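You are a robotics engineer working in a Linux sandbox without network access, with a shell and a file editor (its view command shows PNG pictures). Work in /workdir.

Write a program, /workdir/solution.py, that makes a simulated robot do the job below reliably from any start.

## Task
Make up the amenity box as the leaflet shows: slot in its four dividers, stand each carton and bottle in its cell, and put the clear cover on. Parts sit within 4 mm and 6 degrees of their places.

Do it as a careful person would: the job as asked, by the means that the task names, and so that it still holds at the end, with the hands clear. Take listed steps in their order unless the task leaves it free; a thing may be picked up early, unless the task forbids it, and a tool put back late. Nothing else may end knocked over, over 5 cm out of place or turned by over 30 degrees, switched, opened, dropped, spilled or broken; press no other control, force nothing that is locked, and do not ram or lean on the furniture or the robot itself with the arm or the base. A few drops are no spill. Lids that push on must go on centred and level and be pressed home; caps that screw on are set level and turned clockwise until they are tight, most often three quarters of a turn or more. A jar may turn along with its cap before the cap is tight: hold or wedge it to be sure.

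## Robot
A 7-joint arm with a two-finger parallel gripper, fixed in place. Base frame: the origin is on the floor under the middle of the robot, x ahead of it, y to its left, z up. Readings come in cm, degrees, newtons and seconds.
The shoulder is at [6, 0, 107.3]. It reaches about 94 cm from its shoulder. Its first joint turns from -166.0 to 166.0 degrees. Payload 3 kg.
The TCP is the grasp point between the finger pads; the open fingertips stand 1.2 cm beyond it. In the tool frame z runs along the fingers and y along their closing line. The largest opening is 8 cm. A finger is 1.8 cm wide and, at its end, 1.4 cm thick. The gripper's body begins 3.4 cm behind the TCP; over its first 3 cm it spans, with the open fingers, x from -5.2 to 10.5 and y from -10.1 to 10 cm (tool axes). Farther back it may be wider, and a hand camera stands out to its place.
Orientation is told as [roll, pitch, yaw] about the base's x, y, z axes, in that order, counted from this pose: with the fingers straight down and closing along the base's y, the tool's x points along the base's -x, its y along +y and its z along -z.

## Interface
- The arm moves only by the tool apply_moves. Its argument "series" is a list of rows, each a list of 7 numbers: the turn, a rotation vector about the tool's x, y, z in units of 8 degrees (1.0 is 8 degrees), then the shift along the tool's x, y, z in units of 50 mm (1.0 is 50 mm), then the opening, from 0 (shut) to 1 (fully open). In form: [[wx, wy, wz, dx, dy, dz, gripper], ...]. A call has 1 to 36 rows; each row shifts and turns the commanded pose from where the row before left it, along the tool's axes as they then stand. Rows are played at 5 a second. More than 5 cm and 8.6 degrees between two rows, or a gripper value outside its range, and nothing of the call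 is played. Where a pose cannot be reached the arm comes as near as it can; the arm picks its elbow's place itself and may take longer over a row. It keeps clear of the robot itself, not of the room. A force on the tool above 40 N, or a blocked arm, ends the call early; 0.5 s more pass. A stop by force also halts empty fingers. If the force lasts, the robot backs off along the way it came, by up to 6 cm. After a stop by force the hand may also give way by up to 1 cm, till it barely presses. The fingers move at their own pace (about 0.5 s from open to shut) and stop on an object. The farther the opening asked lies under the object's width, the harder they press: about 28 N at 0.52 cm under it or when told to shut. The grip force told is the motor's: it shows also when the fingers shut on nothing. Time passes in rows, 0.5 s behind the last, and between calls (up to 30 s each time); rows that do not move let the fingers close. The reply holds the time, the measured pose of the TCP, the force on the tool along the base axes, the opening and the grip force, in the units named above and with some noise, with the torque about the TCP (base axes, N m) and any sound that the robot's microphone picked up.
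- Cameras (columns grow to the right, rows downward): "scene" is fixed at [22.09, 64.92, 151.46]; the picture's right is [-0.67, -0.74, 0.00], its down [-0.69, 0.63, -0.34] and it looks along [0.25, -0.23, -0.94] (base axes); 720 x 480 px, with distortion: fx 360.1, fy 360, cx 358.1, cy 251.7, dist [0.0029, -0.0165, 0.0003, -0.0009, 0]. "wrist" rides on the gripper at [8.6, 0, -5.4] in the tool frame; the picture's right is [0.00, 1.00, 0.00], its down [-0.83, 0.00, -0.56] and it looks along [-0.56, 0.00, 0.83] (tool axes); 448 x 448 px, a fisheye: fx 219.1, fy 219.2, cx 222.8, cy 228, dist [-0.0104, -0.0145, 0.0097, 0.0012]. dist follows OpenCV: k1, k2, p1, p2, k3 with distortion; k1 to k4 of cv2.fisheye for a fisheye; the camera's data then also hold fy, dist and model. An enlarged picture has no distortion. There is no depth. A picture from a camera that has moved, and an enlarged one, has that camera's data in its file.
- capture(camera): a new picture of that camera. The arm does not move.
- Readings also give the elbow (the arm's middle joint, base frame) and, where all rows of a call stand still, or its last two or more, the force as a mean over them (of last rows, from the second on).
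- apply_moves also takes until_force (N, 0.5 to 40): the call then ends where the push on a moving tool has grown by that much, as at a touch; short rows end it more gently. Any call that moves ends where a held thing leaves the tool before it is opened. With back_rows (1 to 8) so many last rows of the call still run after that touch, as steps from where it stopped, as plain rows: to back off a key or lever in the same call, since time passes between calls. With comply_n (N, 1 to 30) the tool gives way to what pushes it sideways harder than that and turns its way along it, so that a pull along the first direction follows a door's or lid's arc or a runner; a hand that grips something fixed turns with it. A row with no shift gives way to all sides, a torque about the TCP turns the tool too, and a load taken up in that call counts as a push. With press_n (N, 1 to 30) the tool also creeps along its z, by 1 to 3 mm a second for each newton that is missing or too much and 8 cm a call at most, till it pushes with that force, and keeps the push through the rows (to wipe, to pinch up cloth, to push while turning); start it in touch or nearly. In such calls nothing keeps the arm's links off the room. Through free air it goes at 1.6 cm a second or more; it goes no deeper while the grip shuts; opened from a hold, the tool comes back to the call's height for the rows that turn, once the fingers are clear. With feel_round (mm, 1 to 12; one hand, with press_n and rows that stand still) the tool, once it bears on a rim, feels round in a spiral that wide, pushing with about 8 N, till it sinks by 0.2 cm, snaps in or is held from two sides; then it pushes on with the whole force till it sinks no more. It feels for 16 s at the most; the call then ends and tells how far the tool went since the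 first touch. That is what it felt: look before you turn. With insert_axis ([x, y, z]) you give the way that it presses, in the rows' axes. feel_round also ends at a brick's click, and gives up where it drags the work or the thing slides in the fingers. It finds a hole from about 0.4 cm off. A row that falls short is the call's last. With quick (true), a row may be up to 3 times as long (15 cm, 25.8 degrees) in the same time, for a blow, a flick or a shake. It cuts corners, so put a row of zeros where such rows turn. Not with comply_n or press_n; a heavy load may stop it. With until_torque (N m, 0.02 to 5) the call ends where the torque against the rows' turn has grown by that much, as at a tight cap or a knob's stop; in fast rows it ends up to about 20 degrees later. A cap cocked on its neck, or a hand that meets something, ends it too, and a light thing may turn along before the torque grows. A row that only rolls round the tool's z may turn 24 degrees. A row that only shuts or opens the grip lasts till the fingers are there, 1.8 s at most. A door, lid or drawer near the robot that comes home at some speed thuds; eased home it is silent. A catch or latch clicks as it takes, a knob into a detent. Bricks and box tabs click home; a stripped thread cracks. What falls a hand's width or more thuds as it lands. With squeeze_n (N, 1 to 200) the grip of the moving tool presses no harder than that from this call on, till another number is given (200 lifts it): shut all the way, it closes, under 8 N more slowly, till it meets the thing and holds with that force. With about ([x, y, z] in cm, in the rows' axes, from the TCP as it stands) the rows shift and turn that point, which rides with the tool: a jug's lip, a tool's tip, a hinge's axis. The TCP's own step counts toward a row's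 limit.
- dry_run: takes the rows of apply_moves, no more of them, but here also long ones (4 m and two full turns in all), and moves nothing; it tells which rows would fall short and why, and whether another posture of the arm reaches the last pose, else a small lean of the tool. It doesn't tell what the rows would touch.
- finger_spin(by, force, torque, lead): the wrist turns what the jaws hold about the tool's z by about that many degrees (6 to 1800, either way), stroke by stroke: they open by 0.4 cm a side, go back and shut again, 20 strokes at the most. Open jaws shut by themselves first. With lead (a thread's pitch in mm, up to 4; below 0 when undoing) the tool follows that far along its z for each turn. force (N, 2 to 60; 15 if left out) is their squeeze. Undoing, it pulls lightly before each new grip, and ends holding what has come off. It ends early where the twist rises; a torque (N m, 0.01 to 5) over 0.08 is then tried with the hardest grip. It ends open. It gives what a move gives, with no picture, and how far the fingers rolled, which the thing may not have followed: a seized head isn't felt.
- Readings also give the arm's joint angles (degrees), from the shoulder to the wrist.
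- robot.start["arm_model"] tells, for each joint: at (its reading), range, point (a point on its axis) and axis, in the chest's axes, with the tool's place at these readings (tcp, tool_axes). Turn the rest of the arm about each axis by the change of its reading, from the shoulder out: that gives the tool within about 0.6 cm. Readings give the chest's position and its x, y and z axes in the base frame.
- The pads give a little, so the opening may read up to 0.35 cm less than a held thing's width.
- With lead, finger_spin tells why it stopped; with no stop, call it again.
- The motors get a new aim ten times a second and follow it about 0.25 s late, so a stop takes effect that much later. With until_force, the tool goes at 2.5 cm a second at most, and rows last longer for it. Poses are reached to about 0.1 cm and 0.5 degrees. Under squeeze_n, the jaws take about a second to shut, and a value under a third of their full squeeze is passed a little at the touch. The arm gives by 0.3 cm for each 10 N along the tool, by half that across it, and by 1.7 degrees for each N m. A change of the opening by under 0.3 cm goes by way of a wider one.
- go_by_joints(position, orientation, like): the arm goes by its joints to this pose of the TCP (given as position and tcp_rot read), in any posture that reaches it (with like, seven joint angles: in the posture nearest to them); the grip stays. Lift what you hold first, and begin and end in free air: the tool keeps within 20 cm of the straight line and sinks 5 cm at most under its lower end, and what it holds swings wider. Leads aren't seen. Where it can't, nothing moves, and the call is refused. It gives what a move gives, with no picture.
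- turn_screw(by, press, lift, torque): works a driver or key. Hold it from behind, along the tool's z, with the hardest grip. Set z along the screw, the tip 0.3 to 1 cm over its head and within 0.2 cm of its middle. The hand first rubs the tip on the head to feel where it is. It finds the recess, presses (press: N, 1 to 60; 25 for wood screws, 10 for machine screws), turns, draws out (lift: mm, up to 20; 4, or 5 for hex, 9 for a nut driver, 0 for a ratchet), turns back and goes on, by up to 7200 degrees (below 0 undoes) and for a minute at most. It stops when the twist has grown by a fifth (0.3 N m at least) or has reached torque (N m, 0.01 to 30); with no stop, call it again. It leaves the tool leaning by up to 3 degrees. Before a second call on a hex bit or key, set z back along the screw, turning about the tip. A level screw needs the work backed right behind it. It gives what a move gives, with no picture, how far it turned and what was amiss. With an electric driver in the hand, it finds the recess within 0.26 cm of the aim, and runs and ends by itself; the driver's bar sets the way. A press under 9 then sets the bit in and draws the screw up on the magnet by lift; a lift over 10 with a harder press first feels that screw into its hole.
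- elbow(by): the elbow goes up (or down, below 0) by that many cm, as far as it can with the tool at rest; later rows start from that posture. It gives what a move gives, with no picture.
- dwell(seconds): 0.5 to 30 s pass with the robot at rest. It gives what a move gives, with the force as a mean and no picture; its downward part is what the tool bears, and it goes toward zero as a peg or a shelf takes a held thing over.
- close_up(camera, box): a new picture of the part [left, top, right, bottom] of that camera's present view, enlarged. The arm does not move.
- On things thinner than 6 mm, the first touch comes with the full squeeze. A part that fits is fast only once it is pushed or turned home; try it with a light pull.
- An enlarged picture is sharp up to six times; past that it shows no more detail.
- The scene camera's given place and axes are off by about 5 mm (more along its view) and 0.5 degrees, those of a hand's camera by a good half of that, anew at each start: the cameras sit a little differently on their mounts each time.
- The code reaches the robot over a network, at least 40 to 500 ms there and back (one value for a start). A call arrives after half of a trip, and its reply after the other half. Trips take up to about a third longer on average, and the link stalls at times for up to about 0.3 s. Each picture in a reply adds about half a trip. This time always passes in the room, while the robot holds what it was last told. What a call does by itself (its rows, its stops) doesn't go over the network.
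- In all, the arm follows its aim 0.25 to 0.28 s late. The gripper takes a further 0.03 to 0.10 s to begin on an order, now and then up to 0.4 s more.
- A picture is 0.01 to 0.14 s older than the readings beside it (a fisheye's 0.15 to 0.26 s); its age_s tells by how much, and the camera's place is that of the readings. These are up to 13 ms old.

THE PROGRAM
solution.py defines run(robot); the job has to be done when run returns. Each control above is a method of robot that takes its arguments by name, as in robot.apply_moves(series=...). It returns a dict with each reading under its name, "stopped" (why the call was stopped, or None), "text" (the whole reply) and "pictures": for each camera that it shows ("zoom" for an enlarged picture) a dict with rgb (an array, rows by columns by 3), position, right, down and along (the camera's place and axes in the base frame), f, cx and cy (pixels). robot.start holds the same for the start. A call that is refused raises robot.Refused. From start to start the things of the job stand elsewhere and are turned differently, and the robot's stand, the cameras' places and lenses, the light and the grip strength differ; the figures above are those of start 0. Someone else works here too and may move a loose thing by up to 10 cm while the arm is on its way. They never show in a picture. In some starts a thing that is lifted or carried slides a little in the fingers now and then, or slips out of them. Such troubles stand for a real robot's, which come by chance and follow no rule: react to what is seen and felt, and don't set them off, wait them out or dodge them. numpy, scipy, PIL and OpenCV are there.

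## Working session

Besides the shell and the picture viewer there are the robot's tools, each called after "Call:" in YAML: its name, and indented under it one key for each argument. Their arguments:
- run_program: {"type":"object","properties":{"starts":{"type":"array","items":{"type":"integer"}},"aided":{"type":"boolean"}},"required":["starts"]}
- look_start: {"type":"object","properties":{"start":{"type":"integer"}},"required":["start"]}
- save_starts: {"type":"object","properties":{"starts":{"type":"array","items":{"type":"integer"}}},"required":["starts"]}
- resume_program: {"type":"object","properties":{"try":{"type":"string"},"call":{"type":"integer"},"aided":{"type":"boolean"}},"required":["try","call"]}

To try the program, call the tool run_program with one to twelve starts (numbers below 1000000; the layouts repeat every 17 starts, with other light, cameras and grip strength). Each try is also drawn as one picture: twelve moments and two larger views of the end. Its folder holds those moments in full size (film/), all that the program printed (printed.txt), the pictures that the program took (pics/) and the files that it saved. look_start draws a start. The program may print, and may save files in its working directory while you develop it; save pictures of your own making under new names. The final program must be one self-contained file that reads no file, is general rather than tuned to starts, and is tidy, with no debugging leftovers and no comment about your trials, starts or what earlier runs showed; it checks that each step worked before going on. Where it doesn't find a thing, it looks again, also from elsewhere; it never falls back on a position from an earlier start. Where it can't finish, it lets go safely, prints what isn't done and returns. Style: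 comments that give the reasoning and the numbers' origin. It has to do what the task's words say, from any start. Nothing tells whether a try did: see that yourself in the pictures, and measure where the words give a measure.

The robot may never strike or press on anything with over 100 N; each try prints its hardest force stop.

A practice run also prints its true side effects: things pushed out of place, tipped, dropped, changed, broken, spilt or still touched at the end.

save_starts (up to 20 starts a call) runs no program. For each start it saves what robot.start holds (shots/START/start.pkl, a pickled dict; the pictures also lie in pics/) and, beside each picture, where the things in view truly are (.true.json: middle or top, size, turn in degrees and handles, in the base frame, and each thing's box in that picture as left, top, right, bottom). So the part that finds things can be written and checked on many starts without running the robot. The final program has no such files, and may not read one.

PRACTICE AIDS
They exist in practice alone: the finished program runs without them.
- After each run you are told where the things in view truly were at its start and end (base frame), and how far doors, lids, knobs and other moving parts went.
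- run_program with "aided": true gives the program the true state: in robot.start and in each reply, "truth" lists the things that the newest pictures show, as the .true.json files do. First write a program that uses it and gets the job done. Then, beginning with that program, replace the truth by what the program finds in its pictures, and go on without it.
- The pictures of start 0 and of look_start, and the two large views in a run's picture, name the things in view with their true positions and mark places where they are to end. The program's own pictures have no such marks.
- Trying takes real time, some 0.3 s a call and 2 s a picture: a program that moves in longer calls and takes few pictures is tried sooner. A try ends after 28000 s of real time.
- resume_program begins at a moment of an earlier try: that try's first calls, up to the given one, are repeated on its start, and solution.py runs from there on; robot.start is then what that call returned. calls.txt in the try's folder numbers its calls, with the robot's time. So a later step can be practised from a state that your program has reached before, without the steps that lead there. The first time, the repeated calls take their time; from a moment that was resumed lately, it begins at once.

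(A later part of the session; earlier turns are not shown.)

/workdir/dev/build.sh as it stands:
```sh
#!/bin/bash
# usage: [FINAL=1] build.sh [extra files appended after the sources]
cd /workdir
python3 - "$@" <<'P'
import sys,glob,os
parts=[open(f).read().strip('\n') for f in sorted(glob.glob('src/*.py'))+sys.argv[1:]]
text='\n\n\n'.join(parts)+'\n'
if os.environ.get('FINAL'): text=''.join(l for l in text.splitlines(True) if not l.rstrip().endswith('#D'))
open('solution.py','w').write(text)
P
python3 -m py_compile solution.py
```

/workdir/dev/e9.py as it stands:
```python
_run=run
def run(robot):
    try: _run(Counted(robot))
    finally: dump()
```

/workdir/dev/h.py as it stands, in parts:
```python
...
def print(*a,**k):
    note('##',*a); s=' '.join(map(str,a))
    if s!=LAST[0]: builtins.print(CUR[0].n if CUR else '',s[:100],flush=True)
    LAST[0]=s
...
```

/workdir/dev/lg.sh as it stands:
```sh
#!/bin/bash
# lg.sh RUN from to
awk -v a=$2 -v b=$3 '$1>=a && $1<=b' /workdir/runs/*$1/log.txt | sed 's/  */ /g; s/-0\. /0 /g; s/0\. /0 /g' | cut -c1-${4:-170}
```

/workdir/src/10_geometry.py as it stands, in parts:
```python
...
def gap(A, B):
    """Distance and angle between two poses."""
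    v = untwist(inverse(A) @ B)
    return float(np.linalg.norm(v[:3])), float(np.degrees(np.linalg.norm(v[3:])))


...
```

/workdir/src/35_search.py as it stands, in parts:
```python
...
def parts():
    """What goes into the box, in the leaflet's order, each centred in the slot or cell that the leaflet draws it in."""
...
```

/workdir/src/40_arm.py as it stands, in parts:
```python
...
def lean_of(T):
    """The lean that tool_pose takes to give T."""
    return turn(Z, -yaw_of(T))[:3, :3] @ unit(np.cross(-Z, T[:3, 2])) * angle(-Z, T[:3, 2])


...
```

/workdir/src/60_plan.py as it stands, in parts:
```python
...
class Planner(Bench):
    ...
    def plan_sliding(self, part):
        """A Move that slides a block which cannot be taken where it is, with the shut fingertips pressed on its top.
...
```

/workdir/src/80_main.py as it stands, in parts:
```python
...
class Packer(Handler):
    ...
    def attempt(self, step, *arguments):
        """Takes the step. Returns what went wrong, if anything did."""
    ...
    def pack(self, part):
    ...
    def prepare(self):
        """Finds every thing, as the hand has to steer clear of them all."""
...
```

Call:
run_program:
  starts: [332,400,401,402,403,404,405,406,407,408]
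  aided: true

```text
start 332: the program ran to its end; ended at 688 s after 375 calls; force stops 0; side effects: none; picture: runs/050_start332/film.png
truly, at the start (base frame, cm): amenity box middle [39.4, 67.0, 81.7], turned -49.0 degrees; plain long divider middle [21.2, 80.6, 82.2], turned 45.0 degrees; grooved long divider middle [23.8, 78.0, 82.2], turned 45.0 degrees; short divider middle [22.6, 72.1, 82.2], turned 45.0 degrees; short divider middle [29.7, 79.2, 82.2], turned 45.0 degrees; dental kit carton middle [48.1, 52.4, 82.0], turned 45.0 degrees; dental kit carton middle [61.3, 30.8, 82.0], turned -34.0 degrees; shower cap carton middle [59.2, 53.3, 82.3], turned -159.0 degrees; sewing kit carton middle [37.6, 50.1, 82.3], turned -140.0 degrees; lotion bottle middle [65.0, 48.1, 82.9], turned 70.0 degrees; lotion bottle middle [48.4, 44.1, 82.9], turned -83.0 degrees; clear cover middle [12.9, 85.5, 84.4], turned 53.0 degrees
truly, at the end (base frame, cm): amenity box middle [37.9, 65.6, 81.7], turned -49.0 degrees; plain long divider middle [39.2, 66.7, 82.8], turned 131.0 degrees; grooved long divider middle [37.3, 65.0, 82.8], turned -49.0 degrees; short divider middle [33.6, 66.6, 82.8], turned 40.0 degrees; short divider middle [38.1, 61.6, 82.8], turned 40.0 degrees; dental kit carton middle [40.2, 67.5, 83.2], turned 131.0 degrees; dental kit carton middle [38.4, 65.8, 83.2], turned -49.0 degrees; shower cap carton middle [31.7, 69.0, 83.5], turned -50.0 degrees; sewing kit carton middle [35.9, 64.2, 83.5], turned -50.0 degrees; lotion bottle middle [41.5, 57.7, 84.1], turned 82.0 degrees; lotion bottle middle [39.3, 60.2, 84.1], turned -72.0 degrees; clear cover middle [37.8, 65.6, 85.6], turned -49.0 degrees; divider rack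 middle [23.7, 78.1, 80.8], turned -45.0 degrees; leaflet middle [50.5, 80.2, 94.3], turned -44.0 degrees
truly, parts that move: top amenity cupboard drawer slides from 0 (shut) to 308 (open) mm: 0 at the start, 0 to 0 on the way, 0 at the end; left amenity cupboard door turns from 0 (shut) to 108 (open) degrees: 0 at the start, 0 to 0 on the way, 0 at the end
375 The box is made up.

start 400: the program ran to its end; ended at 716 s after 433 calls; force stops 0; side effects: none; picture: runs/050_start400/film.png
truly, at the start (base frame, cm): amenity box middle [39.4, 67.0, 81.7], turned -49.0 degrees; plain long divider middle [21.2, 80.6, 82.2], turned 45.0 degrees; grooved long divider middle [23.8, 78.0, 82.2], turned 45.0 degrees; short divider middle [22.6, 72.1, 82.2], turned 45.0 degrees; short divider middle [29.7, 79.2, 82.2], turned 45.0 degrees; dental kit carton middle [48.1, 52.4, 82.0], turned 45.0 degrees; dental kit carton middle [61.3, 30.8, 82.0], turned -34.0 degrees; shower cap carton middle [59.2, 53.3, 82.3], turned -159.0 degrees; sewing kit carton middle [37.6, 50.1, 82.3], turned -140.0 degrees; lotion bottle middle [65.0, 48.1, 82.9], turned 70.0 degrees; lotion bottle middle [48.4, 44.1, 82.9], turned -83.0 degrees; clear cover middle [12.9, 85.5, 84.4], turned 53.0 degrees
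truly, at the end (base frame, cm): amenity box middle [37.9, 65.6, 81.7], turned -49.0 degrees; plain long divider middle [39.2, 66.7, 82.8], turned 131.0 degrees; grooved long divider middle [37.2, 65.0, 82.8], turned -49.0 degrees; short divider middle [33.6, 66.7, 82.8], turned 41.0 degrees; short divider middle [38.1, 61.7, 82.8], turned 41.0 degrees; dental kit carton middle [40.1, 67.5, 83.2], turned 131.0 degrees; dental kit carton middle [38.2, 65.8, 83.2], turned -49.0 degrees; shower cap carton middle [31.7, 69.0, 83.5], turned -50.0 degrees; sewing kit carton middle [35.9, 64.1, 83.5], turned -49.0 degrees; lotion bottle middle [41.4, 57.8, 84.1], turned 81.0 degrees; lotion bottle middle [39.4, 60.3, 84.1], turned -72.0 degrees; clear cover middle [37.9, 65.6, 85.6], turned -49.0 degrees; divider rack middle [23.8, 78.1, 80.8], turned -44.0 degrees; leaflet middle [50.5, 80.2, 94.3], turned -44.0 degrees
truly, parts that move: top amenity cupboard drawer slides from 0 (shut) to 308 (open) mm: 0 at the start, 0 to 0 on the way, 0 at the end; left amenity cupboard door turns from 0 (shut) to 108 (open) degrees: 0 at the start, 0 to 0 on the way, 0 at the end
81 Setback: the grooved long divider slipped out of the fingers
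433 The box is made up.

start 401: the program ran to its end; ended at 670 s after 346 calls; force stops 0; side effects: none; picture: runs/050_start401/film.png
truly, at the start (base frame, cm): amenity box middle [57.3, 53.5, 81.7], turned -33.0 degrees; plain long divider middle [39.7, 69.8, 82.2], turned 43.0 degrees; grooved long divider middle [42.2, 67.2, 82.2], turned 43.0 degrees; short divider middle [40.8, 61.3, 82.2], turned 43.0 degrees; short divider middle [48.1, 68.1, 82.2], turned 43.0 degrees; dental kit carton middle [66.8, 42.1, 82.0], turned 45.0 degrees; dental kit carton middle [70.7, 38.0, 82.0], turned 49.0 degrees; shower cap carton middle [45.3, 46.2, 82.3], turned -57.0 degrees; sewing kit carton middle [73.5, 24.3, 82.3], turned 23.0 degrees; lotion bottle middle [80.4, 21.9, 82.9], turned 45.0 degrees; lotion bottle middle [76.8, 34.9, 82.9], turned -22.0 degrees; clear cover middle [29.5, 75.2, 84.4], turned -149.0 degrees
truly, at the end (base frame, cm): amenity box middle [57.3, 53.4, 81.7], turned -33.0 degrees; plain long divider middle [58.3, 54.8, 82.8], turned -33.0 degrees; grooved long divider middle [56.9, 52.7, 82.8], turned -33.0 degrees; short divider middle [52.9, 53.3, 82.8], turned 57.0 degrees; short divider middle [58.5, 49.7, 82.8], turned 56.0 degrees; dental kit carton middle [58.8, 55.9, 83.2], turned 147.0 degrees; dental kit carton middle [57.5, 53.9, 83.2], turned 147.0 degrees; shower cap carton middle [50.4, 54.9, 83.5], turned -33.0 degrees; sewing kit carton middle [55.7, 51.4, 83.5], turned 146.0 degrees; lotion bottle middle [62.8, 46.9, 84.1], turned 87.0 degrees; lotion bottle middle [60.1, 48.5, 84.1], turned 20.0 degrees; clear cover middle [57.2, 53.4, 85.6], turned 147.0 degrees; divider rack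 middle [42.1, 67.2, 80.8], turned -46.0 degrees; leaflet middle [72.8, 64.6, 94.3], turned -46.0 degrees
truly, parts that move: top amenity cupboard drawer slides from 0 (shut) to 308 (open) mm: 0 at the start, 0 to 0 on the way, 0 at the end; left amenity cupboard door turns from 0 (shut) to 108 (open) degrees: 0 at the start, 0 to 0 on the way, 0 at the end; middle amenity cupboard drawer slides from 0 (shut) to 308 (open) mm: 0 at the start, 0 to 0 on the way, 0 at the end
346 The box is made up.

start 402: the program ran to its end; ended at 785 s after 376 calls; force stops 0; side effects: none; picture: runs/050_start402/film.png
truly, at the start (base frame, cm): amenity box middle [48.6, 50.3, 81.7], turned -152.0 degrees; plain long divider middle [34.9, 65.4, 82.2], turned 50.0 degrees; grooved long divider middle [37.7, 63.1, 82.2], turned 50.0 degrees; short divider middle [37.0, 57.1, 82.2], turned 50.0 degrees; short divider middle [43.5, 64.8, 82.2], turned 50.0 degrees; dental kit carton middle [79.4, 41.8, 82.0], turned -135.0 degrees; dental kit carton middle [63.0, 34.0, 82.0], turned 61.0 degrees; shower cap carton middle [68.5, 26.4, 82.3], turned 68.0 degrees; sewing kit carton middle [86.8, 21.7, 82.3], turned -50.0 degrees; lotion bottle middle [56.5, 40.0, 82.9], turned 118.0 degrees; lotion bottle middle [80.5, 17.8, 82.9], turned -108.0 degrees; clear cover middle [26.5, 72.3, 84.4], turned 49.0 degrees; divider rack middle [37.6, 63.2, 80.8], turned -40.0 degrees; leaflet middle [65.3, 63.9, 94.3], turned -45.0 degrees
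truly, at the end (base frame, cm): amenity box middle [48.6, 50.4, 81.7], turned -151.0 degrees; plain long divider middle [49.4, 48.8, 82.8], turned 29.0 degrees; grooved long divider middle [48.1, 51.1, 82.8], turned -151.0 degrees; short divider middle [50.6, 54.3, 82.8], turned 118.0 degrees; short divider middle [44.7, 51.1, 82.8], turned 118.0 degrees; dental kit carton middle [50.0, 47.7, 83.2], turned -152.0 degrees; dental kit carton middle [48.9, 49.9, 83.2], turned 29.0 degrees; shower cap carton middle [53.2, 55.7, 83.5], turned 29.0 degrees; sewing kit carton middle [47.7, 52.7, 83.5], turned 28.0 degrees; lotion bottle middle [43.1, 50.1, 84.1], turned 87.0 degrees; lotion bottle middle [40.2, 48.5, 84.1], turned 83.0 degrees; clear cover middle [48.5, 50.4, 85.6], turned 29.0 degrees; divider rack middle [37.5, 63.3, 80.8], turned -40.0 degrees; leaflet middle [65.3, 63.9, 94.3], turned -45.0 degrees
truly, parts that move: top amenity cupboard drawer slides from 0 (shut) to 308 (open) mm: 0 at the start, 0 to 0 on the way, 0 at the end; left amenity cupboard door turns from 0 (shut) to 108 (open) degrees: 0 at the start, 0 to 0 on the way, 0 at the end; middle amenity cupboard drawer slides from 0 (shut) to 308 (open) mm: 0 at the start, 0 to 0 on the way, 0 at the end
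307 Setback: the right bottle slipped out of the fingers
376 The box is made up.

start 403: the program ran to its end; ended at 795 s after 367 calls; force stops 0; side effects: none; picture: runs/050_start403/film.png
truly, at the start (base frame, cm): amenity box middle [48.2, -43.3, 81.7], turned 76.0 degrees; plain long divider middle [66.2, -27.5, 82.2], turned -44.0 degrees; grooved long divider middle [63.7, -30.1, 82.2], turned -44.0 degrees; short divider middle [57.8, -29.1, 82.2], turned -44.0 degrees; short divider middle [65.0, -36.0, 82.2], turned -44.0 degrees; dental kit carton middle [38.5, -56.2, 82.0], turned -45.0 degrees; dental kit carton middle [32.4, -84.2, 82.0], turned -128.0 degrees; shower cap carton middle [16.9, -72.5, 82.3], turned -41.0 degrees; sewing kit carton middle [34.9, -64.5, 82.3], turned -84.0 degrees; lotion bottle middle [29.1, -75.0, 82.9], turned 67.0 degrees; lotion bottle middle [20.6, -57.9, 82.9], turned 84.0 degrees; clear cover middle [75.7, -24.4, 84.4], turned -47.0 degrees
truly, at the end (base frame, cm): amenity box middle [48.2, -43.3, 81.7], turned 76.0 degrees; plain long divider middle [46.6, -42.9, 82.8], turned 76.0 degrees; grooved long divider middle [49.0, -43.6, 82.8], turned 76.0 degrees; short divider middle [51.3, -41.0, 82.8], turned -14.0 degrees; dental kit carton middle [45.5, -42.6, 83.2], turned 76.0 degrees; dental kit carton middle [47.8, -43.2, 83.2], turned 76.0 degrees; shower cap carton middle [49.0, -50.6, 83.5], turned 76.0 degrees; sewing kit carton middle [50.5, -44.3, 83.5], turned 76.0 degrees; lotion bottle middle [52.5, -36.1, 84.1], turned 128.0 degrees; lotion bottle middle [51.8, -39.4, 84.1], turned 160.0 degrees; clear cover middle [48.3, -43.4, 85.6], turned -104.0 degrees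; divider rack middle [63.8, -30.0, 80.8], turned -134.0 degrees; leaflet middle [63.9, -58.2, 94.3], turned -135.0 degrees
truly, parts that move: top amenity cupboard drawer slides from 0 (shut) to 308 (open) mm: 0 at the start, 0 to 0 on the way, 0 at the end; left amenity cupboard door turns from 0 (shut) to 108 (open) degrees: 0 at the start, 0 to 0 on the way, 0 at the end; middle amenity cupboard drawer slides from 0 (shut) to 308 (open) mm: 0 at the start, 0 to 0 on the way, 0 at the end
367 The box is made up.

start 404: the program ran to its end; ended at 729 s after 368 calls; force stops 0; side effects: none; picture: runs/050_start404/film.png
truly, at the start (base frame, cm): amenity box middle [41.5, 48.2, 81.7], turned -43.0 degrees; plain long divider middle [23.0, 60.7, 82.2], turned 45.0 degrees; grooved long divider middle [25.6, 58.1, 82.2], turned 45.0 degrees; short divider middle [24.5, 52.2, 82.2], turned 45.0 degrees; short divider middle [31.5, 59.3, 82.2], turned 45.0 degrees; dental kit carton middle [53.5, 28.8, 82.0], turned 135.0 degrees; dental kit carton middle [79.1, 24.6, 82.0], turned 38.0 degrees; shower cap carton middle [32.2, 41.6, 82.3], turned 116.0 degrees; sewing kit carton middle [63.0, 40.3, 82.3], turned 43.0 degrees; lotion bottle middle [49.4, 24.2, 82.9], turned 89.0 degrees; lotion bottle middle [42.1, 30.6, 82.9], turned 109.0 degrees; clear cover middle [19.0, 72.3, 84.4], turned -132.0 degrees; divider rack middle [25.5, 58.2, 80.8], turned -45.0 degrees
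truly, at the end (base frame, cm): amenity box middle [41.3, 48.0, 81.7], turned -43.0 degrees; plain long divider middle [42.5, 49.3, 82.8], turned 137.0 degrees; grooved long divider middle [40.8, 47.4, 82.8], turned -43.0 degrees; short divider middle [37.0, 48.7, 82.8], turned 46.0 degrees; short divider middle [41.9, 44.1, 82.8], turned 46.0 degrees; dental kit carton middle [43.3, 50.2, 83.2], turned 137.0 degrees; dental kit carton middle [41.6, 48.4, 83.2], turned 137.0 degrees; shower cap carton middle [34.8, 50.7, 83.5], turned 137.0 degrees; sewing kit carton middle [39.4, 46.3, 83.5], turned 136.0 degrees; lotion bottle middle [45.6, 40.6, 84.1], turned 106.0 degrees; lotion bottle middle [43.2, 42.8, 84.1], turned 126.0 degrees; clear cover middle [41.2, 48.1, 85.6], turned 137.0 degrees; leaflet middle [51.2, 64.4, 94.3], turned -42.0 degrees; divider rack middle [25.5, 58.2, 80.8], turned -44.0 degrees
truly, parts that move: top amenity cupboard drawer slides from 0 (shut) to 308 (open) mm: 0 at the start, 0 to 0 on the way, 0 at the end; left amenity cupboard door turns from 0 (shut) to 108 (open) degrees: 0 at the start, 0 to 0 on the way, 0 at the end; middle amenity cupboard drawer slides from 0 (shut) to 308 (open) mm: 0 at the start, 0 to 0 on the way, 0 at the end
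328 Setback: the cover is no longer where it was
368 The box is made up.

start 405: the program ran to its end; ended at 740 s after 345 calls; force stops 0; side effects: none; picture: runs/050_start405/film.png
truly, at the start (base frame, cm): amenity box middle [42.3, 55.7, 81.7], turned 58.0 degrees; plain long divider middle [27.5, 71.3, 82.2], turned 32.0 degrees; grooved long divider middle [29.5, 68.2, 82.2], turned 32.0 degrees; short divider middle [27.0, 62.7, 82.2], turned 32.0 degrees; short divider middle [35.5, 68.0, 82.2], turned 32.0 degrees; dental kit carton middle [53.2, 49.8, 82.0], turned 40.0 degrees; dental kit carton middle [58.2, 46.6, 82.0], turned 46.0 degrees; shower cap carton middle [69.6, 24.8, 82.3], turned -102.0 degrees; sewing kit carton middle [64.5, 40.6, 82.3], turned -142.0 degrees; lotion bottle middle [58.9, 31.9, 82.9], turned -79.0 degrees; lotion bottle middle [72.9, 43.5, 82.9], turned -175.0 degrees; clear cover middle [19.4, 84.6, 84.4], turned 46.0 degrees
truly, at the end (base frame, cm): amenity box middle [42.4, 55.7, 81.7], turned 58.0 degrees; plain long divider middle [40.9, 56.6, 82.8], turned 58.0 degrees; grooved long divider middle [43.1, 55.2, 82.8], turned 58.0 degrees; short divider middle [42.5, 51.3, 82.8], turned 149.0 degrees; dental kit carton middle [40.0, 57.4, 83.2], turned 58.0 degrees; dental kit carton middle [41.9, 56.1, 83.2], turned 58.0 degrees; shower cap carton middle [40.8, 48.7, 83.5], turned -122.0 degrees; sewing kit carton middle [44.2, 54.1, 83.5], turned -122.0 degrees; lotion bottle middle [47.1, 58.5, 84.1], turned -66.0 degrees; lotion bottle middle [48.8, 61.3, 84.1], turned -161.0 degrees; clear cover middle [42.5, 55.8, 85.6], turned 58.0 degrees; divider rack middle [29.4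, 68.3, 80.8], turned -58.0 degrees; leaflet middle [53.0, 76.0, 94.3], turned -45.0 degrees
truly, parts that move: top amenity cupboard drawer slides from 0 (shut) to 308 (open) mm: 0 at the start, 0 to 0 on the way, 0 at the end; left amenity cupboard door turns from 0 (shut) to 108 (open) degrees: 0 at the start, 0 to 0 on the way, 0 at the end; middle amenity cupboard drawer slides from 0 (shut) to 308 (open) mm: 0 at the start, 0 to 0 on the way, 0 at the end
345 The box is made up.

start 406: the program ran to its end; ended at 626 s after 346 calls; force stops 0; side effects: none; picture: runs/050_start406/film.png
truly, at the start (base frame, cm): amenity box middle [38.6, 52.5, 81.7], turned -41.0 degrees; plain long divider middle [24.7, 70.0, 82.2], turned 45.0 degrees; grooved long divider middle [27.3, 67.4, 82.2], turned 45.0 degrees; short divider middle [26.2, 61.5, 82.2], turned 45.0 degrees; short divider middle [33.2, 68.6, 82.2], turned 45.0 degrees; dental kit carton middle [52.7, 43.3, 82.0], turned 47.0 degrees; dental kit carton middle [65.5, 24.5, 82.0], turned -135.0 degrees; shower cap carton middle [68.0, 16.6, 82.3], turned -105.0 degrees; sewing kit carton middle [73.8, 36.7, 82.3], turned -78.0 degrees; lotion bottle middle [64.4, 46.2, 82.9], turned 111.0 degrees; lotion bottle middle [35.7, 41.4, 82.9], turned 163.0 degrees; clear cover middle [15.0, 74.8, 84.4], turned 42.0 degrees; divider rack middle [27.2, 67.5, 80.8], turned -45.0 degrees; leaflet middle [52.4, 70.1, 94.3], turned -44.0 degrees
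truly, at the end (base frame, cm): amenity box middle [38.6, 52.5, 81.7], turned -41.0 degrees; plain long divider middle [39.8, 53.8, 82.8], turned -41.0 degrees; grooved long divider middle [38.1, 51.8, 82.8], turned -41.0 degrees; short divider middle [34.3, 52.9, 82.8], turned 48.0 degrees; short divider middle [39.4, 48.6, 82.8], turned 48.0 degrees; dental kit carton middle [40.6, 54.8, 83.2], turned 139.0 degrees; dental kit carton middle [39.0, 52.8, 83.2], turned -41.0 degrees; shower cap carton middle [32.0, 55.0, 83.5], turned -41.0 degrees; sewing kit carton middle [36.8, 50.8, 83.5], turned -42.0 degrees; lotion bottle middle [43.1, 45.2, 84.1], turned 116.0 degrees; lotion bottle middle [40.7, 47.4, 84.1], turned 167.0 degrees; clear cover middle [38.5, 52.5, 85.6], turned -41.0 degrees; divider rack middle [27.2, 67.5, 80.8], turned -45.0 degrees; leaflet middle [52.4, 70.1, 94.3], turned -44.0 degrees
truly, parts that move: top amenity cupboard drawer slides from 0 (shut) to 308 (open) mm: 0 at the start, 0 to 0 on the way, 0 at the end; left amenity cupboard door turns from 0 (shut) to 108 (open) degrees: 0 at the start, 0 to 0 on the way, 0 at the end
346 The box is made up.

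start 407: the program ran to its end; ended at 919 s after 421 calls; force stops 0; side effects: none; picture: runs/050_start407/film.png
truly, at the start (base frame, cm): amenity box middle [44.7, 59.2, 81.7], turned 135.0 degrees; plain long divider middle [23.1, 74.8, 82.2], turned 39.0 degrees; grooved long divider middle [25.4, 71.9, 82.2], turned 39.0 degrees; short divider middle [23.6, 66.2, 82.2], turned 39.0 degrees; short divider middle [31.4, 72.4, 82.2], turned 39.0 degrees; dental kit carton middle [37.7, 49.3, 82.0], turned 118.0 degrees; dental kit carton middle [55.6, 44.9, 82.0], turned 34.0 degrees; shower cap carton middle [72.8, 54.0, 82.3], turned 99.0 degrees; sewing kit carton middle [59.3, 34.0, 82.3], turned -3.0 degrees; lotion bottle middle [70.7, 39.4, 82.9], turned 90.0 degrees; lotion bottle middle [67.6, 31.2, 82.9], turned -180.0 degrees; clear cover middle [15.8, 82.2, 84.4], turned 49.0 degrees
truly, at the end (base frame, cm): amenity box middle [44.7, 59.2, 81.7], turned 135.0 degrees; plain long divider middle [43.4, 58.0, 82.8], turned 135.0 degrees; grooved long divider middle [45.2, 59.8, 82.8], turned 135.0 degrees; short divider middle [49.0, 58.4, 82.8], turned 45.0 degrees; dental kit carton middle [42.6, 57.2, 83.2], turned 135.0 degrees; dental kit carton middle [44.3, 59.0, 83.2], turned 135.0 degrees; shower cap carton middle [51.3, 56.3, 83.5], turned 136.0 degrees; sewing kit carton middle [46.7, 60.7, 83.5], turned 135.0 degrees; lotion bottle middle [43.1, 64.1, 84.1], turned 118.0 degrees; lotion bottle middle [40.7, 66.7, 84.1], turned 139.0 degrees; clear cover middle [44.8, 59.1, 85.6], turned -44.0 degrees; divider rack middle [25.3, 72.0, 80.8], turned -51.0 degrees; leaflet middle [54.7, 74.5, 94.3], turned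 -45.0 degrees
truly, parts that move: top amenity cupboard drawer slides from 0 (shut) to 308 (open) mm: 0 at the start, 0 to 0 on the way, 0 at the end; left amenity cupboard door turns from 0 (shut) to 108 (open) degrees: 0 at the start, 0 to 0 on the way, 0 at the end; middle amenity cupboard drawer slides from 0 (shut) to 308 (open) mm: 0 at the start, 0 to 0 on the way, 0 at the end
331 Setback: the right bottle slipped out of the fingers
421 The box is made up.

start 408: the program ran to its end; ended at 684 s after 385 calls; force stops 0; side effects: none; picture: runs/050_start408/film.png
truly, at the start (base frame, cm): amenity box middle [53.2, 53.0, 81.7], turned -43.0 degrees; plain long divider middle [34.6, 66.4, 82.2], turned 46.0 degrees; grooved long divider middle [37.3, 63.9, 82.2], turned 46.0 degrees; short divider middle [36.2, 58.0, 82.2], turned 46.0 degrees; short divider middle [43.1, 65.1, 82.2], turned 46.0 degrees; dental kit carton middle [60.5, 35.9, 82.0], turned -144.0 degrees; dental kit carton middle [44.1, 46.0, 82.0], turned -36.0 degrees; shower cap carton middle [62.6, 24.4, 82.3], turned -132.0 degrees; sewing kit carton middle [76.3, 22.6, 82.3], turned -163.0 degrees; lotion bottle middle [79.7, 14.7, 82.9], turned -46.0 degrees; lotion bottle middle [70.8, 14.4, 82.9], turned -97.0 degrees; clear cover middle [29.8, 73.7, 84.4], turned 46.0 degrees
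truly, at the end (base frame, cm): amenity box middle [51.7, 51.5, 81.7], turned -43.0 degrees; plain long divider middle [52.9, 52.9, 82.8], turned 137.0 degrees; grooved long divider middle [51.2, 50.9, 82.8], turned -43.0 degrees; short divider middle [47.4, 52.2, 82.8], turned 48.0 degrees; short divider middle [52.3, 47.6, 82.8], turned 47.0 degrees; dental kit carton middle [53.8, 53.7, 83.2], turned -43.0 degrees; dental kit carton middle [52.0, 51.9, 83.2], turned -43.0 degrees; shower cap carton middle [45.1, 54.3, 83.5], turned -43.0 degrees; sewing kit carton middle [49.8, 49.8, 83.5], turned -43.0 degrees; lotion bottle middle [56.0, 44.1, 84.1], turned -14.0 degrees; lotion bottle middle [53.6, 46.5, 84.1], turned -50.0 degrees; clear cover middle [51.5, 51.5, 85.6], turned -43.0 degrees; divider rack middle [37.2, 64.0, 80.8], turned -44.0 degrees; leaflet middle [66.7, 63.4, 94.3], turned -45.0 degrees
truly, parts that move: top amenity cupboard drawer slides from 0 (shut) to 308 (open) mm: 0 at the start, 0 to 0 on the way, 0 at the end; left amenity cupboard door turns from 0 (shut) to 108 (open) degrees: 0 at the start, 0 to 0 on the way, 0 at the end
219 Setback: the green dental kit does not sit in its place
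345 Setback: the cover is no longer where it was
385 The box is made up.
```

```bash
cd /workdir; dev/lg.sh 050_start332 335 380; echo; dev/lg.sh 050_start408 195 240; echo;  dev/lg.sh 050_start408 340 390; echo; dev/lg.sh 050_start407 315 400
```

```text
 336 load 0.88 0.88 [ 0.2 0 -0.1 0 0.1 0 ]
 336 slide 0.00 high -0.12 -0.09 [ 0 0.1 -0.1]
 337 end [ 0.4 -0.4 0.7] [0.1 0.8 0.8]
 341 box 0.80 [0 0 0.]
 344 box 0.80 [0 0.1 0 ]
 345 look_in 0.75 0.54 [ 0.6 -1. 0.4 0.2 0 0 ] [0.8 1.1 0.4]
 345 == right bottle True 623.3
 345 MOVE cover [0 0 8.7] w2.3/4.1 [ 0 -30.] [ 0 -30.] box [0 0 1.]
 347 sight cover 0.61 0.73 [ 1.1 0.5 0 0 0 -0.2]
 351 closed 2.31 of 2.34
 355 load 0.73 0.74 [-1. -0.3 1.3 -0.1 0.4 0.1]
 356 box 0.73 [ 0.2 -0.7 0 ]
 359 load 0.76 0.76 [ 0 -0.1 -0.1 0 0 0 ]
 360 box 0.72 [0 0.1 -0.1]
 364 load 0.82 0.82 [ 0.1 0.1 0 0 0.1 0 ]
 364 slide 0.00 high -0.15 -0.07 [-0.2 -0.6 -1.8]
 365 end [-0.1 0.6 -0.3] [-0.2 -0.2 -2.2]
 366 pressed [ 0 0.5 -0.2] [-0.2 0.5 -2.4]
 370 box 0.75 [0 0.4 0.1]
 373 box 0.76 [-0.1 0.1 0.1]
 374 look_in 0.70 0.76 [ 0.1 -0.3 -0.2 0.1 -0.3 -0.1] [0.9 0.5 0.9]
 374 == cover True 683.3
 375 ## The box is made up.

 195 closed 1.8 of 1.80
 200 load 0.94 0.94 [ 0.2 0 -1.1 0 0.3 -0.1]
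 201 box 0.78 [0.3 0 0 ]
 205 load 0.95 0.95 [ 0 0 -0.4 0 0.1 0 ]
 206 box 0.76 [ 0.3 -0.2 0.1]
 208 stop [-0.8 1.2 -0.2] [-0.01, 0.03, -0.01]
 211 load 0.95 0.95 [-0.1 0 -0.4 -0.1 0.2 0.1]
 211 slide 1.80 high -0.07 -0.01 [ 0.6 -0.7 0.6]
 215 box 0.75 [-0.4 -0.2 -0.1]
 218 box 0.74 [0 0.2 -0.1]
 219 look_in 0.78 0.82 [ 1.4 5.7 10.2 0 -0.1 0 ] [ 4.9 3.3 10.3]
 219 ## Setback: the green dental kit does not sit in its place
 229 locate green d 0.72
 229 sup [171.]
 229 -> [52. 51.8 3.2] [ 0 0 10.]
 231 box 0.76 [-0.2 -0.1 0.1]
 234 box 0.74 [ 0.2 0.1 -0.1]
 235 look_in 0.76 0.87 [ 0.1 -0.3 0.5 0 -0.1 0 ] [0.2 0.4 0.8]
 235 == green dental kit True 399.8
 235 MOVE shower cap [0 0 4.3] w2.3/4.1 [0 -0.] [0 -0.] box [ 0 0 1.]
 237 sight shower 0.84 0.93 [ 0.8 -0.4 0 0 0 0 ]

 342 box 0.75 [ 0.1 0 0 ]
 343 look_in 0.79 0.48 [ 0.2 -0.3 0 0.1 -0.1 0 ] [0.3 0.3 0 ]
 343 == right bottle True 586.0
 343 MOVE cover [0 0 8.5] w2.3/4.1 [0 0.] [ 0 -0.] box [0 0 1.]
 345 sight cover 0.23 0.14 [-1.7 0.3 0 0 0 -0.3]
 345 ## Setback: the cover is no longer where it was
 355 locate cover 0.58
 355 sup [225.]
 355 -> [31.1 80.3 4.4] [0 0 10.]
 355 MOVE cover [0 0 8.7] w2.3/4.1 [ 0 -20.] [ 0 -20.] box [0 0 1.]
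 357 sight cover 0.64 0.78 [0 -1.2 0 0 0 -0.2]
 361 closed 2.3 of 2.34
 365 load 0.71 0.70 [-1.7 -0.7 0.4 0.1 0.2 0 ]
 366 box 0.67 [ 0.2 -0.1 0.1]
 369 load 0.66 0.66 [ 0 -0.1 0 -0.1 0 0 ]
 370 box 0.60 [ 0.2 -0.3 0 ]
 374 load 0.68 0.69 [-1. -0.2 0.4 0.3 1.1 -0.1]
 374 slide 0.00 high 0.00 0.35 [ 0.1 -0.3 -2. ]
 375 end [0.4 0.1 0.2] [ 0 1. -2.4]
 376 pressed [ 0.6 0.6 -0.1] [ 0.3 -0.1 -1.5]
 380 box 0.73 [-0.3 0.3 -0.1]
 383 box 0.71 [0.1 0.1 0 ]
 384 look_in 0.68 0.80 [-1.2 -1. -0.5 -0.1 0.2 -0.3] [2.1 0.6 0.9]
 384 == cover True 679.5
 385 ## The box is made up.

 316 box 0.77 [0.5 0.4 0.1]
 319 box 0.78 [ 0.1 -0.1 0 ]
 320 look_in 0.77 0.61 [-0.3 -2. 0.4 0.4 -0.1 0 ] [0.9 2.3 0.5]
 320 == left bottle True 664.3
 320 MOVE right bottle [0 0 5.8] w2.1/3.9 [0 -0.] [0 0.] box [ 0 0 1.]
 322 sight right b 0.79 0.41 [ 0.5 -0.1 0 0 0 0 ]
 326 closed 2.02 of 2.10
 329 STOP stopped in row 9: the held thing left the tool; the commanded pose is now the measured one [-0.8, 1.5, 0.6] [-0.12, -0.09, 0.0] 0.0
 330 after 0.0
 330 SLIP right bottle [62.4 38.1 8.4] 687.1
 331 ## Setback: the right bottle slipped out of the fingers
 341 locate right b 0.55
 341 sup [114.]
 341 -> [71.3 31.3 1.3] [10 0 0.]
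 341 MOVE right bottle [0.3 0 2.7] w2.7/4.5 [0 0.] [0 0.] None [1. 0 0.]
 344 sight right b 0.72 0.28 [0 0.1 -0.7 -0.1 0 0 ]
 348 closed 2.52 of 2.66
 352 load 0.81 0.81 [0 0.1 0.1 0 0.4 0 ]
 354 set down [ 0.4 0.5 -0.1] [-0.2 -0.4 1.3]
 364 locate right b 0.49
 364 sup [86.]
 364 -> [68.8 32.1 1.3] [10 0 -0.]
 364 MOVE right bottle [0.2 0 5.5] w2.1/3.9 [ 0 -20.] [0 70.] box [0 0 1.]
 366 sight right b 0.74 0.32 [0 0.2 -0.2 0.1 0 0 ]
 370 closed 2.04 of 2.10
 374 load 0.78 0.86 [ 0 0.3 -0.5 -0.1 1.9 -0.2] [-3.9 0.3 0.9 0 2.5 -0.1]
 375 box 0.80 [0 0 0.]
 378 load 0.90 0.90 [-0.2 0 0.1 0 -0.3 -0.1]
 379 box 0.80 [ 0.1 -0.4 0 ]
 382 load 0.88 0.91 [-0.1 -0.1 0.1 0 0 0 ] [ 0.1 -0.1 0 0 0.2 0 ]
 382 slide 0.00 high -0.02 -0.00 [-0.1 0.4 0.6]
 383 end [-0.5 -0.1 -0.4] [0.2 0 0.4]
 387 box 0.76 [-0.1 0.3 0.1]
 390 box 0.76 [ 0.1 0 0 ]
 391 look_in 0.78 0.48 [-0.5 -0.8 0.4 -0.1 0 0 ] [0.7 0.6 0.4]
 391 == right bottle True 848.4
 391 MOVE cover [0 0 8.7] w2.3/4.1 [ 0 -20.] [ 0 -20.] box [0 0 1.]
 393 sight cover 0.66 0.67 [-1.5 0.3 0 0 0 -0.1]
 395 reach [1.7 0.4 1.1] [-0.6 0 0.3]
 397 closed 2.36 of 2.34
```

```bash
cd /workdir/dev; cat > e19.py <<'E'
# slide every part that can be slid, then pack the cover
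def _work(self):
    if not self.prepare(): return
    for k in (10,4,5,6,7,10):
        p=self.parts[k]
        if m:=self.plan_sliding(p):
            a=p.pose; self.attempt(self.perform,m)
            print(p.name,'pull',(m.berth.pose-a)[:2,3],'miss',(p.pose-m.berth.pose)[:3,3],round(gap(p.pose,m.berth.pose)[1]),'lean',lean_of(a@m.grasp.tool)[1].round())
    self.pack(self.parts[10])
Packer.work=_work
E
./build.sh dev/h.py dev/e19.py dev/e9.py
```

```text
(no output)
```

Call:
run_program:
  starts: [412,417,409,422]
  aided: true

```text
start 412: the program ran to its end; ended at 337 s after 124 calls; force stops 0; side effects: none; picture: runs/051_start412/film.png
truly, at the start (base frame, cm): amenity box middle [53.2, 56.5, 81.7], turned -44.0 degrees; plain long divider middle [34.8, 71.8, 82.2], turned 41.0 degrees; grooved long divider middle [37.2, 69.0, 82.2], turned 41.0 degrees; short divider middle [35.7, 63.2, 82.2], turned 41.0 degrees; short divider middle [43.2, 69.8, 82.2], turned 41.0 degrees; dental kit carton middle [63.3, 45.6, 82.0], turned 45.0 degrees; dental kit carton middle [63.9, 37.4, 82.0], turned 34.0 degrees; shower cap carton middle [74.1, 31.1, 82.3], turned -7.0 degrees; sewing kit carton middle [79.9, 41.2, 82.3], turned -133.0 degrees; lotion bottle middle [63.8, 26.1, 82.9], turned 97.0 degrees; lotion bottle middle [85.0, 38.8, 82.9], turned 157.0 degrees; clear cover middle [35.4, 85.7, 84.4], turned 42.0 degrees; divider rack middle [37.1, 69.1, 80.8], turned -49.0 degrees; leaflet middle [64.8, 72.3, 94.3], turned -45.0 degrees
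truly, at the end (base frame, cm): amenity box middle [53.2, 56.5, 81.7], turned -44.0 degrees; plain long divider middle [34.8, 71.8, 82.2], turned 41.0 degrees; grooved long divider middle [37.2, 69.0, 82.2], turned 41.0 degrees; short divider middle [35.7, 63.2, 82.2], turned 41.0 degrees; short divider middle [43.2, 69.8, 82.2], turned 41.0 degrees; dental kit carton middle [63.3, 45.6, 82.0], turned 45.0 degrees; dental kit carton middle [63.9, 37.4, 82.0], turned 34.0 degrees; shower cap carton middle [74.1, 31.1, 82.3], turned -7.0 degrees; sewing kit carton middle [72.5, 37.0, 82.3], turned -132.0 degrees; lotion bottle middle [63.8, 26.1, 82.9], turned 97.0 degrees; lotion bottle middle [85.0, 38.8, 82.9], turned 157.0 degrees; clear cover middle [53.2, 56.6, 85.6], turned -43.0 degrees; divider rack middle [37.1, 69.1, 80.8], turned -49.0 degrees; leaflet middle [64.8, 72.3, 94.3], turned -45.0 degrees
truly, parts that move: top amenity cupboard drawer slides from 0 (shut) to 308 (open) mm: 0 at the start, 0 to 0 on the way, 0 at the end
44 cover pull [-7.8 -4.5] miss [3.2 0.9 0.2] 173 lean -15.0
60 sewing kit pull [-7.8 -4.5] miss [0.5 0.2 0. ] 1 lean -15.0
74 cover pull [-4.6 -3.9] miss [ 0.1  0.1 -0. ] 180 lean 0.0
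85 Setback: the cover slipped out of the fingers
124 Not in place: plain long divider, grooved long divider, left short divider, right short divider, blu

start 417: the program ran to its end; ended at 201 s after 82 calls; force stops 0; side effects: none; picture: runs/051_start417/film.png
truly, at the start (base frame, cm): amenity box middle [39.4, 67.0, 81.7], turned -49.0 degrees; plain long divider middle [21.2, 80.6, 82.2], turned 45.0 degrees; grooved long divider middle [23.8, 78.0, 82.2], turned 45.0 degrees; short divider middle [22.6, 72.1, 82.2], turned 45.0 degrees; short divider middle [29.7, 79.2, 82.2], turned 45.0 degrees; dental kit carton middle [48.1, 52.4, 82.0], turned 45.0 degrees; dental kit carton middle [61.3, 30.8, 82.0], turned -34.0 degrees; shower cap carton middle [59.2, 53.3, 82.3], turned -159.0 degrees; sewing kit carton middle [37.6, 50.1, 82.3], turned -140.0 degrees; lotion bottle middle [65.0, 48.1, 82.9], turned 70.0 degrees; lotion bottle middle [48.4, 44.1, 82.9], turned -83.0 degrees; clear cover middle [12.9, 85.5, 84.4], turned 53.0 degrees; divider rack middle [23.7, 78.1, 80.8], turned -45.0 degrees
truly, at the end (base frame, cm): amenity box middle [37.9, 65.7, 81.7], turned -49.0 degrees; plain long divider middle [21.2, 80.6, 82.2], turned 45.0 degrees; grooved long divider middle [23.8, 78.0, 82.2], turned 45.0 degrees; short divider middle [22.6, 72.1, 82.2], turned 45.0 degrees; short divider middle [29.7, 79.2, 82.2], turned 45.0 degrees; dental kit carton middle [48.1, 52.4, 82.0], turned 45.0 degrees; dental kit carton middle [61.3, 30.8, 82.0], turned -34.0 degrees; shower cap carton middle [59.2, 53.3, 82.3], turned -159.0 degrees; sewing kit carton middle [35.0, 49.8, 82.3], turned -139.0 degrees; lotion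 bottle middle [65.0, 48.1, 82.9], turned 70.0 degrees; lotion bottle middle [48.4, 44.1, 82.9], turned -83.0 degrees; clear cover middle [37.9, 65.7, 85.6], turned -49.0 degrees; divider rack middle [23.7, 78.1, 80.8], turned -45.0 degrees; leaflet middle [50.5, 80.2, 94.3], turned -44.0 degrees
truly, parts that move: top amenity cupboard drawer slides from 0 (shut) to 308 (open) mm: 0 at the start, 0 to 0 on the way, 0 at the end; left amenity cupboard door turns from 0 (shut) to 108 (open) degrees: 0 at the start, 0 to 0 on the way, 0 at the end
43 sewing kit pull [-3.  0.] miss [ 0.3 -0.3  0. ] 1 lean 30.0
82 Not in place: plain long divider, grooved long divider, left short divider, right short divider, blu

start 409: the program ran to its end; ended at 229 s after 86 calls; force stops 0; side effects: none; picture: runs/051_start409/film.png
truly, at the start (base frame, cm): amenity box middle [50.1, 48.5, 81.7], turned -32.0 degrees; plain long divider middle [34.3, 65.2, 82.2], turned 47.0 degrees; grooved long divider middle [37.0, 62.8, 82.2], turned 47.0 degrees; short divider middle [36.1, 56.8, 82.2], turned 47.0 degrees; short divider middle [42.8, 64.2, 82.2], turned 47.0 degrees; dental kit carton middle [89.4, 36.5, 82.0], turned -43.0 degrees; dental kit carton middle [66.2, 32.5, 82.0], turned 50.0 degrees; shower cap carton middle [87.9, 28.5, 82.3], turned -171.0 degrees; sewing kit carton middle [73.8, 30.9, 82.3], turned 27.0 degrees; lotion bottle middle [76.2, 21.8, 82.9], turned -40.0 degrees; lotion bottle middle [74.8, 13.7, 82.9], turned -19.0 degrees; clear cover middle [25.8, 70.9, 84.4], turned 42.0 degrees
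truly, at the end (base frame, cm): amenity box middle [50.1, 48.5, 81.7], turned -32.0 degrees; plain long divider middle [34.3, 65.2, 82.2], turned 47.0 degrees; grooved long divider middle [37.0, 62.8, 82.2], turned 47.0 degrees; short divider middle [36.1, 56.8, 82.2], turned 47.0 degrees; short divider middle [42.8, 64.2, 82.2], turned 47.0 degrees; dental kit carton middle [89.4, 36.5, 82.0], turned -43.0 degrees; dental kit carton middle [63.2, 32.0, 82.0], turned 50.0 degrees; shower cap carton middle [79.1, 27.1, 82.3], turned -170.0 degrees; sewing kit carton middle [73.8, 30.9, 82.3], turned 27.0 degrees; lotion bottle middle [76.2, 21.8, 82.9], turned -40.0 degrees; lotion bottle middle [74.8, 13.7, 82.9], turned -19.0 degrees; clear cover middle [50.2, 48.3, 85.6], turned -32.0 degrees; divider rack middle [36.9, 62.9, 80.8], turned -43.0 degrees; leaflet middle [66.0, 64.3, 94.3], turned -46.0 degrees
truly, parts that move: top amenity cupboard drawer slides from 0 (shut) to 308 (open) mm: 0 at the start, 0 to 0 on the way, 0 at the end
43 green dental kit pull [-3.  -0.5] miss [ 0. -0. -0.] 0 lean 45.0
57 shower cap pull [-8.9 -1.6] miss [0.1 0.  0. ] 179 lean -30.0
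86 Not in place: plain long divider, grooved long divider, left short divider, right short divider, blu

start 422: the program ran to its end; ended at 247 s after 86 calls; force stops 0; side effects: none; picture: runs/051_start422/film.png
truly, at the start (base frame, cm): amenity box middle [42.3, 55.7, 81.7], turned 58.0 degrees; plain long divider middle [27.5, 71.3, 82.2], turned 32.0 degrees; grooved long divider middle [29.5, 68.2, 82.2], turned 32.0 degrees; short divider middle [27.0, 62.7, 82.2], turned 32.0 degrees; short divider middle [35.5, 68.0, 82.2], turned 32.0 degrees; dental kit carton middle [53.2, 49.8, 82.0], turned 40.0 degrees; dental kit carton middle [58.2, 46.6, 82.0], turned 46.0 degrees; shower cap carton middle [69.6, 24.8, 82.3], turned -102.0 degrees; sewing kit carton middle [64.5, 40.6, 82.3], turned -142.0 degrees; lotion bottle middle [58.9, 31.9, 82.9], turned -79.0 degrees; lotion bottle middle [72.9, 43.5, 82.9], turned -175.0 degrees; clear cover middle [19.4, 84.6, 84.4], turned 46.0 degrees; divider rack middle [29.4, 68.3, 80.8], turned -58.0 degrees; leaflet middle [53.0, 76.0, 94.3], turned -45.0 degrees
truly, at the end (base frame, cm): amenity box middle [42.3, 55.7, 81.7], turned 58.0 degrees; plain long divider middle [27.5, 71.3, 82.2], turned 32.0 degrees; grooved long divider middle [29.5, 68.2, 82.2], turned 32.0 degrees; short divider middle [27.0, 62.7, 82.2], turned 32.0 degrees; short divider middle [35.5, 68.0, 82.2], turned 32.0 degrees; dental kit carton middle [53.2, 49.8, 82.0], turned 40.0 degrees; dental kit carton middle [57.6, 45.5, 82.0], turned 46.0 degrees; shower cap carton middle [69.6, 24.8, 82.3], turned -102.0 degrees; sewing kit carton middle [64.5, 40.6, 82.3], turned -142.0 degrees;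 lotion bottle middle [58.9, 31.9, 82.9], turned -79.0 degrees; lotion bottle middle [72.9, 43.5, 82.9], turned -175.0 degrees; clear cover middle [42.4, 55.7, 85.6], turned 58.0 degrees; divider rack middle [29.4, 68.3, 80.8], turned -58.0 degrees; leaflet middle [53.0, 76.0, 94.3], turned -45.0 degrees
truly, parts that move: top amenity cupboard drawer slides from 0 (shut) to 308 (open) mm: 0 at the start, 0 to 0 on the way, 0 at the end
31 Setback: the cover is no longer where it was
31 cover pull [-3.9 -4.6] miss [3.9 4.6 0. ] 0 lean 0.0
45 green dental kit pull [-3.  -5.2] miss [ 2.4  4.1 -0. ] 0 lean 0.0
47 Setback: the cover is no longer where it was
47 cover pull [-3.9 -4.6] miss [3.9 4.6 0. ] 0 lean 0.0
86 Not in place: plain long divider, grooved long divider, left short divider, right short divider, blu
```

```bash
cd /workdir; dev/lg.sh 051_start412 29 100; echo; dev/lg.sh 051_start422 29 66; echo; grep -h "touch\|slid " runs/051_start4{09,17}/log.txt
```

```text
 29 spot leaflet 0.70 (array([59.8, 67.5, 79.9]), array([0 , -0.3, 1. ]))
 29 [state survey at call 29]
 29 MOVE cover [-7.1 -3.9 8.2] w0.0/1.8 [ 0 -15.] [ 0 -15.] None [0 0 1.]
 31 sight cover 0.73 0.34 [ 1.5 -0.2 0 0 0 -0.2]
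 33 touch [ 0.1 -0.1 0.8] [-0.6 -1.7 1. ]
 35 slid [0.3 1.2 2.2] [1.3 1.4 3.2]
 44 locate cover 0.53
 44 sup [132.]
 44 -> [30.6 82.1 4.6] [ 0.1 0.2 10 ]
 44 ## cover pull [-7.8 -4.5] miss [3.2 0.9 0.2] 173 lean -15.0
 44 MOVE sewing kit [ 0 -0.1 6. ] w0.0/1.8 [ 0 -15.] [ 0 -15.] None [0 0 1.]
 47 sight sewing 0.83 0.70 [ 1.8 -2.1 0 0 0 0 ]
 49 touch [ 0.7 -0.5 1.8] [0.1 0.2 0.7]
 51 slid [0.5 0.9 1.4] [2.6 0.2 5.8]
 60 locate sewing 0.62
 60 sup [99.]
 60 -> [72.5 37. 2.3] [0 0 10.]
 60 ## sewing kit pull [-7.8 -4.5] miss [0.5 0.2 0 ] 1 lean -15.0
 60 MOVE cover [6. 4. 8.] w0.0/1.8 [0 0.] [0 0.] None [0 0 1.]
 62 sight cover 0.54 0.75 [-0.1 0.6 0 0 0 0.3]
 64 touch [-0.3 -1.3 -2.3] [0.1 0 0.7]
 65 slid [0.3 1.4 2.1] [1.4 0.7 3.6]
 74 locate cover 0.51
 74 sup [122.]
 74 -> [26.1 78.3 4.6] [-0.1 -0.1 10 ]
 74 ## cover pull [-4.6 -3.9] miss [ 0.1 0.1 0 ] 180 lean 0.0
 74 MOVE cover [0 0 8.6] w2.3/4.1 [ 0.6 -9.1] [ 0 -10.] box [0 0 1.]
 76 sight cover 0.61 0.73 [0 -0.6 0 0 0 0.2]
 80 closed 2.33 of 2.34
 83 STOP stopped in row 3: the held thing left the tool; the commanded pose is now the measured one [-0.4, 0.3, 0.4] [-0.02, 0.01, 0.01] 0.0
 84 after 0.0
 84 SLIP cover [26.1 78.3 8.3] 250.6
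 85 ## Setback: the cover slipped out of the fingers
 95 locate cover 0.60
 95 sup [245.]
 95 -> [26.2 78.7 4.4] [ 0 0.1 10 ]
 95 MOVE cover [0 0 8.6] w2.3/4.1 [ 0.1 -9.6] [ 0 -10.] box [0 0 1.]
 97 sight cover 0.69 0.72 [-0.2 0.8 0 0 0 0.3]

 29 spot leaflet 0.68 (array([48.2, 71. , 79.9]), array([0 , -0.3, 1. ]))
 29 [state survey at call 29]
 29 MOVE cover [5.9 3.9 8. ] w0.0/1.8 [0 0.] [0 0.] None [0 0 1.]
 31 sight cover 0.23 0.22 [ 0.8 0.4 0 0 0 -0.2]
 31 ## Setback: the cover is no longer where it was
 31 ## cover pull [-3.9 -4.6] miss [3.9 4.6 0 ] 0 lean 0.0
 31 MOVE green dental kit [5.8 0 5.2] w0.0/1.8 [0 0.] [0 0.] None [0 0 1.]
 33 sight green d 0.79 0.92 [0 -0.4 0 0 0 -0.1]
 35 touch [-0.8 0 1. ] [-0.9 -0.7 0.7]
 36 slid [20.9 35.7 1.7] [-0.1 0.4 2.3]
 45 locate green d 0.73
 45 sup [235.]
 45 -> [57.7 45.5 2. ] [0 0 10.]
 45 ## green dental kit pull [-3. -5.2] miss [ 2.4 4.1 0 ] 0 lean 0.0
 45 MOVE cover [5.9 3.9 8. ] w0.0/1.8 [0 0.] [0 0.] None [0 0 1.]
 47 sight cover 0.21 0.22 [-1.7 1.4 0 0 0 -0.1]
 47 ## Setback: the cover is no longer where it was
 47 ## cover pull [-3.9 -4.6] miss [3.9 4.6 0 ] 0 lean 0.0
 57 locate cover 0.57
 57 sup [219.]
 57 -> [13.1 80.7 4.5] [ 0 0.1 10 ]
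 57 MOVE cover [0 0 8.7] w2.3/4.1 [ 0.3 -19.2] [ 0 -20.] box [0 0 1.]
 59 sight cover 0.59 0.69 [ 0.3 0.5 0 0 0 -0.1]
 63 closed 2.3 of 2.34

    33 touch [0.7 1.6 0.8] [-1.1 -0.3  1.1]
    34 slid [-0.1 -0.1  1.4] [1.5 1.1 4.9]
    47 touch [2.  1.6 1.1] [0.  0.  0.3]
    48 slid [0.9 0.4 1.3] [2.1 1.1 4. ]
    33 touch [-0.6  0.5  1.1] [ 1.4 -0.1  0.4]
    34 slid [ 0.4 -0.4  1.9] [ 2.1 -0.7  4.7]
```

```bash
cd /workdir; sed -n 33,40p runs/051_start422/calls.txt | cut -c1-400; ls runs/051_start422/film
```

```text
33 102.6 s close_up
34 105.5 s apply_moves
35 108.4 s apply_moves
36 111.3 s apply_moves
37 113.3 s apply_moves
38 118.7 s apply_moves
39 119.0 s close_up
40 123.4 s apply_moves
00_0s.png
01_12s.png
02_29s.png
03_39s.png
04_57s.png
05_102s.png
06_119s.png
07_153s.png
08_177s.png
09_195s.png
10_224s.png
11_247s.png
```

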